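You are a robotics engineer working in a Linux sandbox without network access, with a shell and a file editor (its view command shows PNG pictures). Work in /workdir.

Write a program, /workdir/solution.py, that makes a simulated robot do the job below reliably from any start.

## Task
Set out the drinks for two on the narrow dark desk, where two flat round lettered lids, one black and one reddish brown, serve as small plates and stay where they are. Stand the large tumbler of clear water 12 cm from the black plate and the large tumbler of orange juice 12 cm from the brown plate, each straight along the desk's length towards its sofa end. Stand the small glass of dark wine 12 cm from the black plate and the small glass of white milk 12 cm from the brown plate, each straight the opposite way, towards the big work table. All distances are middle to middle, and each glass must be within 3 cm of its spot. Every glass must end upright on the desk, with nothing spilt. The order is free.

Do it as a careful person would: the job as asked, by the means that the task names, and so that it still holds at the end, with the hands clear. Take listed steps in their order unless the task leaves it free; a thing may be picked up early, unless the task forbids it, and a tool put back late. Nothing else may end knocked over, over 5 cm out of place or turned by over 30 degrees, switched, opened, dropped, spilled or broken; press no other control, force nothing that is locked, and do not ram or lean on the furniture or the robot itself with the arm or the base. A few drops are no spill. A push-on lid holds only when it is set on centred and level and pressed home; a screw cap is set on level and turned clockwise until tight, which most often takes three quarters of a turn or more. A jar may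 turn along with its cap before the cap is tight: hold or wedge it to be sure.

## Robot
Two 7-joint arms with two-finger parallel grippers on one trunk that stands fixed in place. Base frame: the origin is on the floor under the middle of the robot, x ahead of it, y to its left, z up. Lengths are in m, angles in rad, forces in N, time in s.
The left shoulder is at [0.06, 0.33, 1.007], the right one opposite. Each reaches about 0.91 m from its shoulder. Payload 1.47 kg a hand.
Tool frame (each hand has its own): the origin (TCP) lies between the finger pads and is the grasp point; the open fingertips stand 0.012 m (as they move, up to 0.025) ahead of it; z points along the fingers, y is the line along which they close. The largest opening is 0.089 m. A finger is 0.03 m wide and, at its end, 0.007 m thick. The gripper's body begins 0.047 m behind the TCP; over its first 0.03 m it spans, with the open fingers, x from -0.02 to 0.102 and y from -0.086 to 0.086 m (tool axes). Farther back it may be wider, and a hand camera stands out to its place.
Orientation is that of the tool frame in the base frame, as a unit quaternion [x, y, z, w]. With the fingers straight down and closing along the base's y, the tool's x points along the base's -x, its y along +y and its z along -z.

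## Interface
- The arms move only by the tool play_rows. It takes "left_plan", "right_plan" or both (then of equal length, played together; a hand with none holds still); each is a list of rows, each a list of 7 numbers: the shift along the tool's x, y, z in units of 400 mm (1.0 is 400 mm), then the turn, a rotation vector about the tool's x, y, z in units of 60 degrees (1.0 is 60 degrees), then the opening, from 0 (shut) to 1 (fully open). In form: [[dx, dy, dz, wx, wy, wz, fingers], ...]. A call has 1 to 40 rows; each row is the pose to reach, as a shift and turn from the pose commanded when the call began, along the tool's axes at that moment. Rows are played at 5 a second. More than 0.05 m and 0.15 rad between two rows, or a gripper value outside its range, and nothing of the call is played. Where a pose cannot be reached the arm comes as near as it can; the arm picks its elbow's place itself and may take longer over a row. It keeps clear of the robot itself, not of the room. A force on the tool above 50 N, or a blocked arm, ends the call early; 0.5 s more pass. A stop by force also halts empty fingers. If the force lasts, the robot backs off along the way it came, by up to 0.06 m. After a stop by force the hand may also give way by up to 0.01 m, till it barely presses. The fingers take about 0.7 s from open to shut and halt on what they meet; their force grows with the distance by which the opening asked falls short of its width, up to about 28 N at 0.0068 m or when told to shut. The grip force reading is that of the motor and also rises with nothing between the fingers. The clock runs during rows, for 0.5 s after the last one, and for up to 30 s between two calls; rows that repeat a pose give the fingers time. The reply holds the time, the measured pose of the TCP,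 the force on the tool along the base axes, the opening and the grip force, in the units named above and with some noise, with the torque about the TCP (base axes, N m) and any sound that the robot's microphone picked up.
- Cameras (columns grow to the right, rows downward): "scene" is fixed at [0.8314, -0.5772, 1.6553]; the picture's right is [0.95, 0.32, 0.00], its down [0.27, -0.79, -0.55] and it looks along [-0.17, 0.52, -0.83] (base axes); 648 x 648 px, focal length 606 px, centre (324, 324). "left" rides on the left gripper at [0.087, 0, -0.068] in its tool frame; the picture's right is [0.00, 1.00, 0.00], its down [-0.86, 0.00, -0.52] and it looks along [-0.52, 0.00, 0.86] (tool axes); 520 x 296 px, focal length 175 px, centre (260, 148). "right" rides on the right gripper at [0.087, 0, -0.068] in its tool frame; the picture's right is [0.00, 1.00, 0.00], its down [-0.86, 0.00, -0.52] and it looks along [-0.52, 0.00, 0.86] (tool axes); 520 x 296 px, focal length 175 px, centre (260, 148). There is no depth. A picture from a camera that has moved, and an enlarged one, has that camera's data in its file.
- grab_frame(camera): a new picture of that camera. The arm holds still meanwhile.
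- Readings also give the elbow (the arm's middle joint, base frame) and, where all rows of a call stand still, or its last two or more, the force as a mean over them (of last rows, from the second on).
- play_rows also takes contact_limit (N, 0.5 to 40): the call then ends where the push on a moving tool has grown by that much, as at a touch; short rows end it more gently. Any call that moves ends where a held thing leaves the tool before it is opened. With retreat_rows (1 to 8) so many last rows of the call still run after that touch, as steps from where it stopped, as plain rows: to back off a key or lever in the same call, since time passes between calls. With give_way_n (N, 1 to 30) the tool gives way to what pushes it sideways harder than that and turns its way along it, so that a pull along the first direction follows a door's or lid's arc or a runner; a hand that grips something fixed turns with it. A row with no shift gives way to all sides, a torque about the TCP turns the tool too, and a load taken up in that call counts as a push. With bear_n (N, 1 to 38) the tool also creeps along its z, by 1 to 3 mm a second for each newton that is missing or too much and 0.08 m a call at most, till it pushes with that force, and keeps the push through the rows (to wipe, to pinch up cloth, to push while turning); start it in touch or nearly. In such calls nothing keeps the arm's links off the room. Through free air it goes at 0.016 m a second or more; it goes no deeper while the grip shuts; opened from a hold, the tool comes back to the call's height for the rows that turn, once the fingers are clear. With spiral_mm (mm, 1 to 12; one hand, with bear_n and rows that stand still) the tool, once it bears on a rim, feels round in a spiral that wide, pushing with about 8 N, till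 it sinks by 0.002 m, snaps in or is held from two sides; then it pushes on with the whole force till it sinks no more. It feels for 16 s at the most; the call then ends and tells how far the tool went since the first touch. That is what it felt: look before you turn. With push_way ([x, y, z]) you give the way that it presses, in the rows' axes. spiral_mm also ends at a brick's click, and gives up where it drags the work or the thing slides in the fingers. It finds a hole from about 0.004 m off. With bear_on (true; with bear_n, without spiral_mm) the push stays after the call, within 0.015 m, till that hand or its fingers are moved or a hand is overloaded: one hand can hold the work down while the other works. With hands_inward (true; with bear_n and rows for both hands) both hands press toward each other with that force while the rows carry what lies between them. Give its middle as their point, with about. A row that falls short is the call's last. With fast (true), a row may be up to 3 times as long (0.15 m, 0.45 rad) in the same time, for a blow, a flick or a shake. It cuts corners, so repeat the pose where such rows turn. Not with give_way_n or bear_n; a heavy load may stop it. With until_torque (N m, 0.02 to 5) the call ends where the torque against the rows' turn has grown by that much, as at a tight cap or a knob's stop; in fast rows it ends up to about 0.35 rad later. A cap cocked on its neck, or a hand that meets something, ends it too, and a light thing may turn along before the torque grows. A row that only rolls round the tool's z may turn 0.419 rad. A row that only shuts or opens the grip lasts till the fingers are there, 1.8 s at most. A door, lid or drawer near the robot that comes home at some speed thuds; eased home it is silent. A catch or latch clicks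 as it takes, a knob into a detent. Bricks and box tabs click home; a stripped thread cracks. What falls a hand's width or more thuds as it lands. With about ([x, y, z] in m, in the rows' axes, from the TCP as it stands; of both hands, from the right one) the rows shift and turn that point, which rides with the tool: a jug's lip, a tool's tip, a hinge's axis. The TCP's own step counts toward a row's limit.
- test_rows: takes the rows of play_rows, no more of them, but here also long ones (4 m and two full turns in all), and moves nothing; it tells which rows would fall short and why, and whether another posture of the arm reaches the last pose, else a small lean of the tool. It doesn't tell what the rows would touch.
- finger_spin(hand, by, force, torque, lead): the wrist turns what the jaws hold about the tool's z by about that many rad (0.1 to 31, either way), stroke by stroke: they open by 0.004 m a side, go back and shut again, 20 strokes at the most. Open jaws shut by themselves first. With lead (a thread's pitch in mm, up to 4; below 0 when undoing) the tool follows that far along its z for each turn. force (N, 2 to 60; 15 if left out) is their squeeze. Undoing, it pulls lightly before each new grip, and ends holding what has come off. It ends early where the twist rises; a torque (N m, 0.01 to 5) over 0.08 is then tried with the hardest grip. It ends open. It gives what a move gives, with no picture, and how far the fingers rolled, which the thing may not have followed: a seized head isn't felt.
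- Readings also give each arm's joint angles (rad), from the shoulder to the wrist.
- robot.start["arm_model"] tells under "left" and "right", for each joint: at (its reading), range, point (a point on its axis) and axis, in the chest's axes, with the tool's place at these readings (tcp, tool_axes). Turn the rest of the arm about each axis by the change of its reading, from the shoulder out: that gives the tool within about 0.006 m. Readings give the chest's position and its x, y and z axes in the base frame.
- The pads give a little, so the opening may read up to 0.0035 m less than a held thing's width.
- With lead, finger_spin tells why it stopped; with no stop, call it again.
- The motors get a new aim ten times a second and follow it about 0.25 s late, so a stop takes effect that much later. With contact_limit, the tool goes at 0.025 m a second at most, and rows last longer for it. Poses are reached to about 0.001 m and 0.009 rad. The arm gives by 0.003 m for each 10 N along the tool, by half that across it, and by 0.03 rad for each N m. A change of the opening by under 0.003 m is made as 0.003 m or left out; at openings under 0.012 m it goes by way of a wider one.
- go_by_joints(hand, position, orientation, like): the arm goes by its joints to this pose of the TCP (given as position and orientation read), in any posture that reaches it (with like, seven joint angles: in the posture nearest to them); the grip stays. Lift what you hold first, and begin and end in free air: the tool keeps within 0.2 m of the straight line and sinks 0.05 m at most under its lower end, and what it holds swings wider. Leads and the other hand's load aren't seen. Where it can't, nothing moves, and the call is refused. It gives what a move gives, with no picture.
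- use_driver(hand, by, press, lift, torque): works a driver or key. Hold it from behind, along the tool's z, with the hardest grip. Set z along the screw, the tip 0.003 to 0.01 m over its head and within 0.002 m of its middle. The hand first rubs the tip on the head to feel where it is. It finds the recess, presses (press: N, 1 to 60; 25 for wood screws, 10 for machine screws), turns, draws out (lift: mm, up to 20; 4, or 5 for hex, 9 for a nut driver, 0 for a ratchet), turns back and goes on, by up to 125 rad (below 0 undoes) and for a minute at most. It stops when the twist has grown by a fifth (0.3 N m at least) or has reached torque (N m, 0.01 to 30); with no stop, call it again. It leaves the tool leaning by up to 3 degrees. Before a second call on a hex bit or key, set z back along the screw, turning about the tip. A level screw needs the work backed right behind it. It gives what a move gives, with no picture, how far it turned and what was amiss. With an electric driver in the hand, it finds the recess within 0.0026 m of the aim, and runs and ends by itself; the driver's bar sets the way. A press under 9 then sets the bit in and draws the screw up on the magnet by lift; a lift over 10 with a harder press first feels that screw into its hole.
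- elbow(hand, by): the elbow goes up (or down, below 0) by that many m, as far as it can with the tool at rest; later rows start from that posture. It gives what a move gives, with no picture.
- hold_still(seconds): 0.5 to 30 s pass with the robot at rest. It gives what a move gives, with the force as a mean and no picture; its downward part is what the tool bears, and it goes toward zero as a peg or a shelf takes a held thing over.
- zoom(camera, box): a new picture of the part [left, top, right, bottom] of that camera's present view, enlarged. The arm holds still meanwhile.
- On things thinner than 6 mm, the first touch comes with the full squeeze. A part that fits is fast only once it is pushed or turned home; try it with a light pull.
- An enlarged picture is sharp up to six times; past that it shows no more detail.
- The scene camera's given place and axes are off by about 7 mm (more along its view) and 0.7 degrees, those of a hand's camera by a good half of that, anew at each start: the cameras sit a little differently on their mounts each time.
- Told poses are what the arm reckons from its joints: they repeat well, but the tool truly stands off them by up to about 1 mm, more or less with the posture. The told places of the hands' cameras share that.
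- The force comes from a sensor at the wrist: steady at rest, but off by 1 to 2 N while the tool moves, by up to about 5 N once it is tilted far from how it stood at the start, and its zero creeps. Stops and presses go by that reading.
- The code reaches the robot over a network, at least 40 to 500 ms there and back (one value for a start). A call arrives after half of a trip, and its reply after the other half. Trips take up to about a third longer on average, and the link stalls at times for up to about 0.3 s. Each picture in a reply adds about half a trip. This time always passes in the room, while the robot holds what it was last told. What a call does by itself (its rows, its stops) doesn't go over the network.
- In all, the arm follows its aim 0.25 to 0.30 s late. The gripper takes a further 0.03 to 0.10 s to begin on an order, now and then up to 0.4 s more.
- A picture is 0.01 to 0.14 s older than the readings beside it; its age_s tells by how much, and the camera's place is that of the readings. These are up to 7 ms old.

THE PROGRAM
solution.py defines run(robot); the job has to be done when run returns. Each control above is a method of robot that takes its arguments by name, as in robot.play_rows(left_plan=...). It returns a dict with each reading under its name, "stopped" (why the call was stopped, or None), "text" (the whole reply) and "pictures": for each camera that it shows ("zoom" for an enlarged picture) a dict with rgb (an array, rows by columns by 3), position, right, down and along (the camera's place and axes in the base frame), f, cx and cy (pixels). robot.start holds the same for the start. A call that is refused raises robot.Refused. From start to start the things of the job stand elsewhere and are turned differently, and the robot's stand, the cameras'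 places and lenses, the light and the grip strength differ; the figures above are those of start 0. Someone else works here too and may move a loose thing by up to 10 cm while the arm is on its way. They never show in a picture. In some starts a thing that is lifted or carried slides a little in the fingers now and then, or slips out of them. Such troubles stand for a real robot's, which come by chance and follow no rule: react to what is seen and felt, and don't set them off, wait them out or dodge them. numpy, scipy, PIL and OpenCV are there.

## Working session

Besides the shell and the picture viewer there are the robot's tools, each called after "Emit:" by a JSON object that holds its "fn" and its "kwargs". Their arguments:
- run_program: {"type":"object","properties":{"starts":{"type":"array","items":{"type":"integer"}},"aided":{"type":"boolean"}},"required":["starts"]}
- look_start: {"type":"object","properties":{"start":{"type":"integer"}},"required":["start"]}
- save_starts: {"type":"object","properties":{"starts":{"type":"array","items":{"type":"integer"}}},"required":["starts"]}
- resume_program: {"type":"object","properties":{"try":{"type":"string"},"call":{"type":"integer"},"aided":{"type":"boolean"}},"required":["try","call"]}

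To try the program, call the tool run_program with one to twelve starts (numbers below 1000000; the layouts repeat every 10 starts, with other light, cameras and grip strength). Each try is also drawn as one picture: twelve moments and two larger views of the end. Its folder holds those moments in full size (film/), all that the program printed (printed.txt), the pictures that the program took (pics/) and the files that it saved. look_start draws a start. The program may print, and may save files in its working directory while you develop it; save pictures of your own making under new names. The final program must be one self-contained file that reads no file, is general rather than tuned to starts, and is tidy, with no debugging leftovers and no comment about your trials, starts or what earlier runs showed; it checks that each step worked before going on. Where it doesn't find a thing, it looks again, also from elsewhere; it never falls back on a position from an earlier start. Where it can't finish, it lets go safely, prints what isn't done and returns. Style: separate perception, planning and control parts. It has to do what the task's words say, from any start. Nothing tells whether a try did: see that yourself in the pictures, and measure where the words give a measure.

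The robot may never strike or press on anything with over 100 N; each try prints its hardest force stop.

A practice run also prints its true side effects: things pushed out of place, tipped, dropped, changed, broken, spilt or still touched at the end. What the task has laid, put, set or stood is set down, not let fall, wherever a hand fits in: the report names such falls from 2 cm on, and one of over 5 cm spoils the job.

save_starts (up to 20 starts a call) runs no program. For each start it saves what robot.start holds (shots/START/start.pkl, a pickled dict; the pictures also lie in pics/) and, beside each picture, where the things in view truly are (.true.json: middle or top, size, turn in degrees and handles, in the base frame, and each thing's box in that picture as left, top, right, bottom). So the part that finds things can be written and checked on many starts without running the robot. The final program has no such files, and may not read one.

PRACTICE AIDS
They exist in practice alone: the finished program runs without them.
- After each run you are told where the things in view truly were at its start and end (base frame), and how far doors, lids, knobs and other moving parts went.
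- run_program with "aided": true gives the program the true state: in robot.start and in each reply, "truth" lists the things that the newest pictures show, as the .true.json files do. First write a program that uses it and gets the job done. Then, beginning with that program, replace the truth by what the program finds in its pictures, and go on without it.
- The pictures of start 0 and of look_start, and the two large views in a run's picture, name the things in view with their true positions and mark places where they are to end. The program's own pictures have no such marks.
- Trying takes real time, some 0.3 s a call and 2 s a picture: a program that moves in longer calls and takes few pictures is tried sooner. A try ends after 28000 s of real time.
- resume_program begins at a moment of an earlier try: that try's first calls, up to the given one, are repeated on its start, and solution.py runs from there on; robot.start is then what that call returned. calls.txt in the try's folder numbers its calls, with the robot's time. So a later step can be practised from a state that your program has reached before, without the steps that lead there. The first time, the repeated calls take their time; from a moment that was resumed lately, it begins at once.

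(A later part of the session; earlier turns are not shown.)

```bash
cd /workdir; cat > dev/v0.py <<'EOF'
import numpy as np, cv2, json, pickle
from PIL import Image
def load(path):
    j=json.load(open(path+'.json')); j={k:(np.array(v) if isinstance(v,list) else v) for k,v in j.items()}
    j['rgb']=np.array(Image.open(path+'.png').convert('RGB')); return j
def project(p,P):
    d=P-p['position']; z=d@p['along']
    return p['cx']+p['f']*(d@p['right'])/z, p['cy']+p['f']*(d@p['down'])/z, z
def rect(p,c,z,half,res,ang=0):
    g=np.arange(-half[0],half[0],res); h=np.arange(-half[1],half[1],res)
    A,B=np.meshgrid(g,h,indexing='ij')
    P=np.stack([c[0]+A*np.cos(ang)-B*np.sin(ang),c[1]+A*np.sin(ang)+B*np.cos(ang),np.full_like(A,z)],-1)
    u,v,d=project(p,P); u[d<0.01]=-9
    return cv2.remap(p['rgb'],(u-0.5).astype('f4'),(v-0.5).astype('f4'),cv2.INTER_LINEAR)
EOF
python3 -c "
import sys; sys.path.insert(0,'dev')
from v0 import *
rows=[]
for i in (2,12,22,32,42,52,18,5,11,17,25,33,44,51,56,58):
    s=pickle.load(open(f'shots/{i}/start.pkl','rb'))
    t=[o for o in json.load(open(f'shots/{i}/pics/000_scene.true.json'))['things'] if 'top' in o][0]
    im=rect(s['pictures']['scene'],t['top'],0.74,(0.3,1.2),0.0025,np.radians(t['yaw']-180))
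    im=(255*(im/255.)**0.7).astype('u1').copy()
    cv2.putText(im,str(i),(5,20),0,0.7,(0,255,0),2)
    for r in (44,196): im[r,::6]=(255,0,0)
    rows.append(im)
Image.fromarray(np.hstack([np.vstack(rows[:8]),np.vstack(rows[8:])])).save('dev/a.png')
import collections
for i in range(60):
    t=json.load(open(f'shots/{i}/pics/000_scene.true.json'))['things']; s=pickle.load(open(f'shots/{i}/start.pkl','rb'))
    if i>=20: print(i,[o['top'] for o in t if 'top' in o],[o['centre'][:2] for o in t if 'lid' in o['name']],s['pictures']['scene']['position'],s['pictures']['scene']['f'],s['pictures']['scene']['rgb'].shape)
"
```

```text
20 [[0.73, 0.0, 0.74]] [] [ 0.6057 -0.742   1.5223] 620.7 (648, 648, 3)
21 [[0.73, 0.05, 0.74]] [[0.674, 0.251]] [0.5722 0.9073 1.9114] 890.2 (648, 648, 3)
22 [[0.516, 0.516, 0.74]] [[0.611, 0.662]] [ 0.8116 -0.1357  1.6018] 678.2 (648, 648, 3)
23 [[0.78, 0.0, 0.74]] [[0.679, -0.236], [0.793, 0.217]] [0.8006 0.8062 1.421 ] 629.0 (648, 648, 3)
24 [[0.73, 0.0, 0.74]] [] [0.8344 0.717  1.5238] 599.4 (648, 648, 3)
25 [[0.73, 0.05, 0.74]] [[0.753, -0.035]] [0.6211 0.8763 1.4321] 702.9 (648, 648, 3)
26 [[0.73, -0.05, 0.74]] [[0.716, 0.023]] [0.8829 0.4771 1.6703] 533.6 (648, 648, 3)
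27 [[0.73, 0.05, 0.74]] [[0.772, -0.224]] [ 0.7812 -0.5947  1.6019] 651.7 (648, 648, 3)
28 [[0.73, -0.05, 0.74]] [] [ 0.8824 -0.6088  1.6352] 678.2 (648, 648, 3)
29 [[0.73, 0.05, 0.74]] [] [ 0.7375 -0.5527  1.6574] 710.8 (648, 648, 3)
30 [[0.73, 0.0, 0.74]] [] [0.772  0.5612 1.682 ] 547.3 (648, 648, 3)
31 [[0.73, 0.05, 0.74]] [[0.674, 0.251]] [0.8556 0.8567 1.3859] 653.1 (648, 648, 3)
32 [[0.516, 0.516, 0.74]] [[0.611, 0.662]] [ 0.8425 -0.0217  1.6446] 659.2 (648, 648, 3)
33 [[0.78, 0.0, 0.74]] [[0.679, -0.236], [0.793, 0.217]] [0.8784 0.7864 1.4346] 601.4 (648, 648, 3)
34 [[0.73, 0.0, 0.74]] [[0.833, -0.231]] [0.4402 0.7908 1.4371] 699.6 (648, 648, 3)
35 [[0.73, 0.05, 0.74]] [] [ 0.2687 -0.6349  1.5171] 649.5 (648, 648, 3)
36 [[0.73, -0.05, 0.74]] [] [ 0.7019 -0.6577  1.6629] 702.8 (648, 648, 3)
37 [[0.73, 0.05, 0.74]] [] [ 0.4933 -0.6752  1.5116] 604.0 (648, 648, 3)
38 [[0.73, -0.05, 0.74]] [] [0.624  0.7184 1.5034] 693.0 (648, 648, 3)
39 [[0.73, 0.05, 0.74]] [[0.781, -0.1]] [ 0.8861 -0.7045  1.9543] 890.2 (648, 648, 3)
40 [[0.73, 0.0, 0.74]] [[0.84, -0.297]] [0.701  0.8277 1.4025] 655.5 (648, 648, 3)
41 [[0.73, 0.05, 0.74]] [[0.674, 0.251]] [0.6777 0.8624 1.4168] 692.6 (648, 648, 3)
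42 [[0.516, 0.516, 0.74]] [[0.611, 0.662]] [ 0.8465 -0.1231  1.595 ] 676.3 (648, 648, 3)
43 [[0.78, 0.0, 0.74]] [[0.679, -0.236]] [0.3105 0.7346 1.4024] 580.2 (648, 648, 3)
44 [[0.73, 0.0, 0.74]] [] [ 0.6194 -0.7928  1.46  ] 651.4 (648, 648, 3)
45 [[0.73, 0.05, 0.74]] [] [0.7239 0.6119 1.704 ] 596.0 (648, 648, 3)
46 [[0.73, -0.05, 0.74]] [[0.716, 0.023], [0.761, -0.343]] [0.7771 0.557  1.6235] 543.7 (648, 648, 3)
47 [[0.73, 0.05, 0.74]] [[0.772, -0.224], [0.831, 0.347]] [ 0.786  -0.9863  1.6928] 890.2 (648, 648, 3)
48 [[0.73, -0.05, 0.74]] [] [ 0.8658 -0.7911  1.4443] 724.1 (648, 648, 3)
49 [[0.73, 0.05, 0.74]] [[0.781, -0.1]] [0.567  0.9942 1.4535] 624.0 (648, 648, 3)
50 [[0.73, 0.0, 0.74]] [] [0.7817 0.6115 1.6539] 554.2 (648, 648, 3)
51 [[0.73, 0.05, 0.74]] [[0.674, 0.251], [0.863, -0.061]] [ 0.7352 -0.6853  1.5744] 670.1 (648, 648, 3)
52 [[0.516, 0.516, 0.74]] [[0.611, 0.662]] [ 0.9941 -0.4239  1.7547] 890.2 (648, 648, 3)
53 [[0.78, 0.0, 0.74]] [[0.679, -0.236]] [0.625  0.6476 1.6531] 646.1 (648, 648, 3)
54 [[0.73, 0.0, 0.74]] [] [0.7475 0.5764 1.6676] 583.6 (648, 648, 3)
55 [[0.73, 0.05, 0.74]] [] [ 0.8606 -0.6285  1.5683] 713.4 (648, 648, 3)
56 [[0.73, -0.05, 0.74]] [[0.716, 0.023], [0.761, -0.343]] [ 0.8682 -0.5805  1.6647] 676.4 (648, 648, 3)
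57 [[0.73, 0.05, 0.74]] [[0.772, -0.224]] [0.6675 0.6149 1.6725] 573.4 (648, 648, 3)
58 [[0.73, -0.05, 0.74]] [[0.742, -0.297]] [0.7149 0.7141 1.4645] 628.8 (648, 648, 3)
59 [[0.73, 0.05, 0.74]] [[0.87, 0.202]] [ 0.4    -0.7368  1.4117] 683.5 (648, 648, 3)
```

View /workdir/dev/a.png

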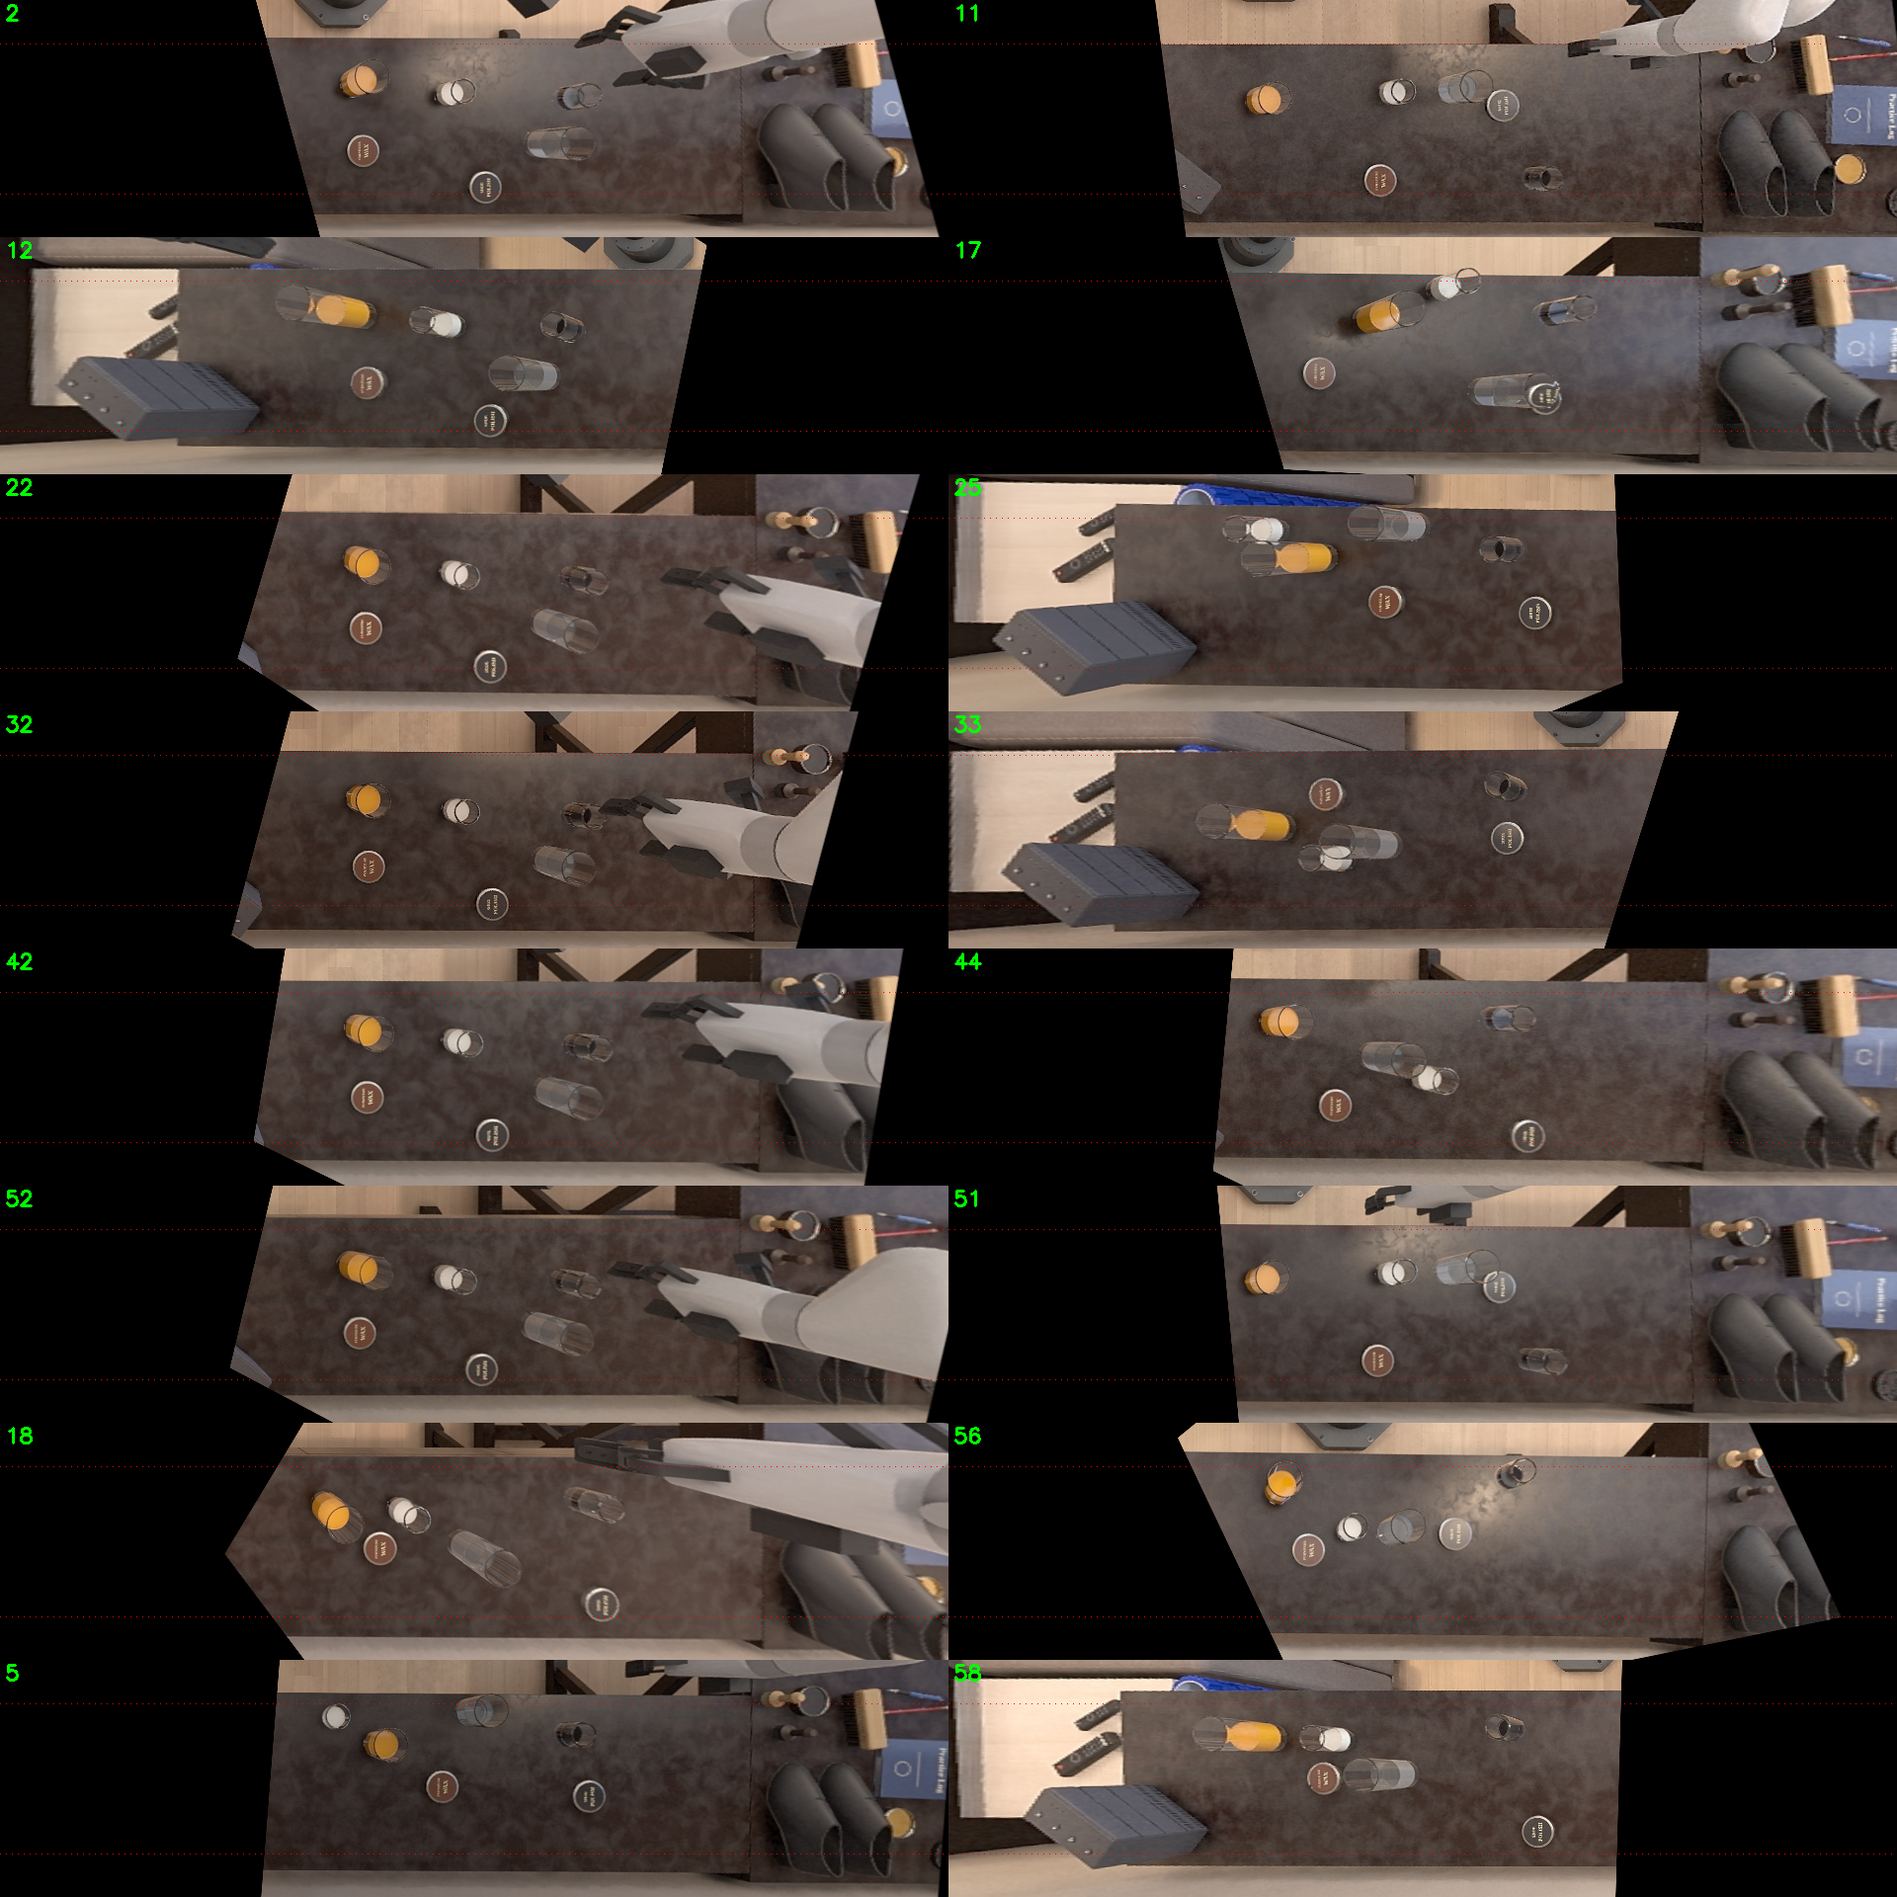

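```bash
cd /workdir; cat > dev/kin.py <<'EOF'
import numpy as np, pickle
from scipy.spatial.transform import Rotation as Rot
from scipy.optimize import least_squares
def fk(m,q):
    R=np.eye(3); t=np.zeros(3); pts=[]
    for a,p,d in zip(m['axis'],m['point'],np.array(q)-m['at']):
        a=np.array(a); p=np.array(p); pts.append(R@p+t)
        Q=Rot.from_rotvec(a/np.linalg.norm(a)*d).as_matrix()
        t=t+R@(p-Q@p); R=R@Q
    return R@m['tcp']+t+[0,0,1.007], R@np.array(m['tool_axes']).T, np.array(pts)+[0,0,1.007]
if __name__=='__main__':
    for i in (0,2,7):
        s=pickle.load(open(f'shots/{i}/start.pkl','rb'))
        for side in('left','right'):
            m=s['arm_model'][side]
            for q in ([0,0,0,1.57,0,1.57,0],[0.3,0,0,1.57,0,0.8,0],[0,-0.1,0,2.3,0,0.3,0]):
                p,R,pts=fk(m,q); print(i,side,q,p.round(3),R[:,0].round(2),R[:,2].round(2),pts[3].round(3),pts[4].round(3))
    for i in range(0,60,3):
        s=pickle.load(open(f'shots/{i}/start.pkl','rb')); print(i,s['left_joint angles'],s['right_joint angles'],s['left_orientation'],s['right_orientation'])
EOF
python3 dev/kin.py
```

```text
0 left [0, 0, 0, 1.57, 0, 1.57, 0] [0.531 0.33  1.131] [1. 0. 0.] [ 0. -0. -1.] [0.112 0.33  1.3  ] [0.455 0.33  1.378]
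0 left [0.3, 0, 0, 1.57, 0, 0.8, 0] [0.654 0.146 1.254] [ 0.68 -0.21  0.7 ] [ 0.67 -0.21 -0.72] [0.11  0.315 1.3  ] [0.437 0.213 1.378]
0 left [0, -0.1, 0, 2.3, 0, 0.3, 0] [0.614 0.33  1.013] [0.8 0.  0.6] [ 0.6  0.  -0.8] [0.083 0.33  1.304] [0.405 0.33  1.165]
0 right [0, 0, 0, 1.57, 0, 1.57, 0] [ 0.531 -0.33   1.131] [ 1. -0.  0.] [ 0.  0. -1.] [ 0.113 -0.33   1.3  ] [ 0.455 -0.33   1.378]
0 right [0.3, 0, 0, 1.57, 0, 0.8, 0] [ 0.654 -0.146  1.254] [0.68 0.21 0.7 ] [ 0.67  0.21 -0.72] [ 0.11  -0.315  1.3  ] [ 0.437 -0.213  1.378]
0 right [0, -0.1, 0, 2.3, 0, 0.3, 0] [ 0.614 -0.33   1.013] [ 0.8 -0.   0.6] [ 0.6 -0.  -0.8] [ 0.083 -0.33   1.304] [ 0.406 -0.33   1.165]
2 left [0, 0, 0, 1.57, 0, 1.57, 0] [0.531 0.33  1.131] [1. 0. 0.] [ 0.  0. -1.] [0.112 0.33  1.3  ] [0.455 0.33  1.378]
2 left [0.3, 0, 0, 1.57, 0, 0.8, 0] [0.654 0.146 1.254] [ 0.68 -0.21  0.7 ] [ 0.67 -0.21 -0.72] [0.11  0.315 1.3  ] [0.437 0.213 1.378]
2 left [0, -0.1, 0, 2.3, 0, 0.3, 0] [0.614 0.33  1.013] [0.8 0.  0.6] [ 0.6  0.  -0.8] [0.083 0.33  1.304] [0.406 0.33  1.165]
2 right [0, 0, 0, 1.57, 0, 1.57, 0] [ 0.531 -0.33   1.131] [ 1. -0.  0.] [ 0.  0. -1.] [ 0.113 -0.33   1.3  ] [ 0.455 -0.33   1.378]
2 right [0.3, 0, 0, 1.57, 0, 0.8, 0] [ 0.654 -0.146  1.254] [0.68 0.21 0.7 ] [ 0.67  0.21 -0.72] [ 0.11  -0.314  1.3  ] [ 0.437 -0.213  1.378]
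2 right [0, -0.1, 0, 2.3, 0, 0.3, 0] [ 0.614 -0.33   1.013] [ 0.8 -0.   0.6] [ 0.6  0.  -0.8] [ 0.083 -0.33   1.304] [ 0.406 -0.33   1.165]
7 left [0, 0, 0, 1.57, 0, 1.57, 0] [0.531 0.33  1.131] [ 1. -0.  0.] [ 0.  0. -1.] [0.112 0.33  1.3  ] [0.455 0.33  1.378]
7 left [0.3, 0, 0, 1.57, 0, 0.8, 0] [0.654 0.146 1.254] [ 0.68 -0.21  0.7 ] [ 0.67 -0.21 -0.72] [0.11  0.314 1.3  ] [0.437 0.213 1.378]
7 left [0, -0.1, 0, 2.3, 0, 0.3, 0] [0.614 0.33  1.013] [ 0.8 -0.   0.6] [ 0.6  0.  -0.8] [0.083 0.33  1.304] [0.406 0.33  1.165]
7 right [0, 0, 0, 1.57, 0, 1.57, 0] [ 0.531 -0.33   1.131] [ 1. -0.  0.] [ 0.  0. -1.] [ 0.112 -0.33   1.3  ] [ 0.455 -0.33   1.378]
7 right [0.3, 0, 0, 1.57, 0, 0.8, 0] [ 0.654 -0.146  1.254] [0.68 0.21 0.7 ] [ 0.67  0.21 -0.72] [ 0.11  -0.315  1.3  ] [ 0.437 -0.213  1.378]
7 right [0, -0.1, 0, 2.3, 0, 0.3, 0] [ 0.614 -0.33   1.013] [ 0.8 -0.   0.6] [ 0.6 -0.  -0.8] [ 0.083 -0.33   1.304] [ 0.406 -0.33   1.165]
0 [0.679, -0.29, -0.258, 2.175, -0.08, 1.248, -2.686] [1.429, -0.459, -0.883, 2.182, -0.367, 1.285, -2.433] [0.0, 1.0, 0.002, 0.001] [0.001, 1.0, -0.001, 0.0]
3 [0.913, -0.187, -0.403, 1.976, -0.075, 1.339, -2.608] [-1.098, 0.539, 1.534, 1.885, -0.565, 1.283, -2.534] [0.0, 1.0, 0.0, 0.0] [0.0, 1.0, 0.0, 0.0]
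6 [0.496, -0.096, 0.026, 1.902, 0.003, 1.339, -2.621] [-1.056, -0.485, 0.764, 2.122, 0.335, 1.393, 2.728] [0.0, 1.0, 0.0, -0.001] [0.0, 1.0, 0.0, 0.0]
9 [1.354, -0.436, -0.913, 2.168, -0.358, 1.272, -2.543] [0.698, -0.129, -0.185, 1.976, -0.024, 1.292, -2.62] [0.001, 1.0, 0.0, 0.0] [0.001, 1.0, 0.0, 0.0]
12 [-0.822, -0.431, 0.209, 2.114, 0.089, 1.452, 2.501] [0.778, 0.061, 0.072, 1.719, -0.005, 1.36, -2.29] [0.0, 1.0, 0.0, 0.0] [0.001, 1.0, 0.0, 0.0]
15 [1.506, -0.546, -1.087, 2.082, -0.489, 1.36, -2.545] [0.564, -0.106, -0.054, 2.037, -0.007, 1.211, -2.627] [0.001, 1.0, -0.001, 0.0] [0.002, 1.0, 0.0, 0.0]
18 [0.492, -0.044, 0.052, 2.023, 0.002, 1.162, -2.599] [1.414, -0.545, -0.826, 2.105, -0.394, 1.438, -2.421] [0.0, 1.0, 0.0, 0.0] [0.001, 1.0, 0.0, 0.001]
21 [0.644, -0.401, -0.267, 2.1, -0.105, 1.431, -2.731] [0.819, -0.147, -0.316, 2.075, -0.049, 1.208, -2.616] [0.001, 1.0, 0.0, 0.0] [0.001, 1.0, 0.0, 0.0]
24 [0.674, -0.307, -0.25, 2.037, -0.075, 1.403, -2.695] [1.395, -0.593, -0.833, 2.18, -0.431, 1.401, -2.409] [0.001, 1.0, 0.0, 0.0] [0.001, 1.0, 0.001, 0.001]
27 [1.267, -0.478, -0.942, 2.084, -0.387, 1.365, -2.679] [1.454, -0.333, -0.883, 2.077, -0.267, 1.292, -2.468] [0.001, 1.0, -0.001, 0.001] [0.001, 1.0, 0.0, 0.0]
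30 [0.672, -0.321, -0.255, 2.063, -0.082, 1.391, -2.698] [1.454, -0.328, -0.88, 2.056, -0.26, 1.309, -2.468] [0.001, 1.0, 0.0, 0.0] [0.002, 1.0, 0.0, -0.001]
33 [0.272, -0.04, 0.033, 2.018, 0.0, 1.164, -2.84] [1.393, -0.56, -0.85, 2.21, -0.421, 1.347, -2.416] [0.002, 1.0, 0.001, 0.0] [0.001, 1.0, 0.0, -0.001]
36 [0.572, -0.173, 0.115, 1.895, 0.019, 1.417, -2.461] [1.293, -0.717, -0.726, 2.159, -0.454, 1.562, -2.433] [0.001, 1.0, 0.0, 0.0] [0.001, 1.0, -0.001, 0.0]
39 [1.312, -0.557, -1.059, 2.213, -0.506, 1.262, -2.651] [0.642, -0.113, -0.14, 2.093, -0.017, 1.161, -2.63] [0.001, 1.0, 0.0, 0.002] [0.0, 1.0, 0.0, 0.0]
42 [-1.058, -0.555, 0.45, 2.307, 0.236, 1.353, 2.419] [0.531, 0.15, 0.173, 1.58, -0.026, 1.414, -2.435] [0.001, 1.0, 0.0, -0.001] [0.0, 1.0, 0.0, 0.0]
45 [0.644, -0.433, -0.288, 2.225, -0.126, 1.333, -2.728] [1.48, -0.419, -0.871, 2.004, -0.319, 1.426, -2.436] [-0.002, 1.0, 0.001, 0.001] [0.001, 1.0, 0.0, 0.0]
48 [0.492, -0.051, 0.052, 2.018, 0.002, 1.175, -2.597] [1.527, -0.834, -0.915, 2.091, -0.628, 1.628, -2.374] [0.0, 1.0, 0.0, 0.0] [0.001, 1.0, 0.0, 0.0]
51 [0.639, -0.431, -0.279, 2.176, -0.119, 1.382, -2.737] [-0.995, 0.658, 1.576, 1.857, -0.677, 1.349, -2.382] [0.001, 1.0, 0.0, 0.0] [0.001, 1.0, 0.0, 0.0]
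54 [0.677, -0.309, -0.257, 2.08, -0.08, 1.361, -2.691] [1.381, -0.586, -0.794, 2.1, -0.407, 1.485, -2.426] [0.001, 1.0, 0.0, 0.0] [0.001, 1.0, 0.0, 0.0]
57 [0.668, -0.356, -0.279, 2.194, -0.099, 1.293, -2.707] [-0.867, 0.731, 1.489, 1.7, -0.738, 1.421, -2.412] [0.001, 1.0, 0.0, 0.0] [0.0, 1.0, 0.0, 0.0]
```

```bash
cd /workdir; cat > dev/collect.py <<'EOF'
import numpy as np, time, pickle
from scipy.spatial.transform import Rotation as Rot

def tool_R(tilt, head):
    s,c=np.sin(tilt),np.cos(tilt)
    z=np.array([s*np.cos(head),s*np.sin(head),-c]); x=np.array([c*np.cos(head),c*np.sin(head),s])
    return np.column_stack([x,np.cross(z,x),z])
LOG=[]
class Arm:
    def __init__(s,robot,side):
        s.r=robot; s.side=side; s.last=robot.start; s.open=1.0
        s.sh=np.array([0.06,0.33 if side=='left' else -0.33])
    def meas(s):
        return np.array(s.last[s.side+'_position']),Rot.from_quat(s.last[s.side+'_orientation']).as_matrix()
    def head(s,p): return np.arctan2(p[1]-s.sh[1],p[0]-s.sh[0])
    def show(s,tag,p,R):
        l=s.last; k=s.side; mp,mR=s.meas()
        print(tag,k,'t',l['clock'],np.round(p,3),'err %.4f %.3f'%(np.linalg.norm(mp-p),Rot.from_matrix(R.T@mR).magnitude()),l[k+'_joint angles'],l['stopped'])
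    def go(s,p,R,step=0.045,turn=0.14,**kw):
        p=np.array(p,float); p0,R0=s.meas()
        d=R0.T@(p-p0); rv=Rot.from_matrix(R0.T@R).as_rotvec()
        n=int(max(1,np.ceil(np.linalg.norm(d)/step),np.ceil(np.linalg.norm(rv)/turn)))
        rows=[list(d*k/n/0.4)+list(rv*k/n/(np.pi/3))+[s.open] for k in range(1,n+1)]
        s.last=s.r.play_rows(**{s.side+'_plan':rows},**kw); s.show('go',p,R)
    def joints(s,p,R):
        h=s.head(p)*(-1 if s.side=='left' else 1)
        s.last=s.r.go_by_joints(hand=s.side,position=list(map(float,p)),orientation=list(Rot.from_matrix(R).as_quat()),like=[h,-0.2,0,2.2,0,0.0,0]); s.show('joints',p,R)
    def pic(s,tag,box=None,cam=None,**kw):
        cam=cam or s.side
        r=s.r.grab_frame(camera=cam) if box is None else s.r.zoom(camera=cam,box=box)
        LOG.append(dict(tag=tag,cam=cam,pic=r['pictures'][cam if box is None else 'zoom'],truth=r.get('truth'),pose=s.meas(),width=s.last[s.side+'_width'],box=box,**kw))

def run(robot):
    T=robot.start['truth']; top=[o for o in T if 'top' in o][0]
    c=np.array(top['top'][:2]); yaw=np.radians(top['yaw']-180); n=np.array([np.cos(yaw),np.sin(yaw)]); l=np.array([-n[1],n[0]]); yaw=np.arctan2(n[1],n[0])
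    arms=[Arm(robot,'right'),Arm(robot,'left')]
    home={}
    for a in arms:
        p=a.sh+0.47*n
        a.joints([*p,1.25],tool_R(np.radians(110),yaw))
        a.pic('wall',[130,148,390,296])
        p=a.sh+0.40*n; home[a]=([*p,1.12],tool_R(np.radians(35),yaw))
        a.go(*home[a])
    arms[0].pic('scene',cam='scene')
    glasses=[o for o in T if o['name'] in('tumbler','crystal candle holder')]
    for a in arms:
        near=lambda p: min(arms,key=lambda b:np.linalg.norm(b.sh-p)) is a
        for v in (-0.33,-0.11,0.11,0.33):
            p=c-0.08*n+v*l
            if not near(p): continue
            a.go([*p,0.96],tool_R(np.radians(40),a.head(p)))
            a.pic('survey')
        for o in glasses:
            g=np.array(o['centre'][:2])
            if not near(g): continue
            r=np.linalg.norm(g-a.sh); tilt=np.radians(25 if r<0.6 else 35 if r<0.75 else 45)
            R=tool_R(tilt,a.head(g)); p=np.array([*g,0.812 if o['name']=='tumbler' else 0.776])
            pre=p-0.07*R[:,2]; pre[2]=max(pre[2],0.875)
            a.go([*pre[:2],0.96],R); a.go(pre,R)
            a.pic('pre',target=o); a.pic('prez',[130,74,390,222],target=o)
            a.go([*pre[:2],0.96],R)
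        a.go(*home[a])
    pickle.dump(LOG,open('log.pkl','wb'))
EOF
cp dev/collect.py solution.py
```

```text
(no output)
```

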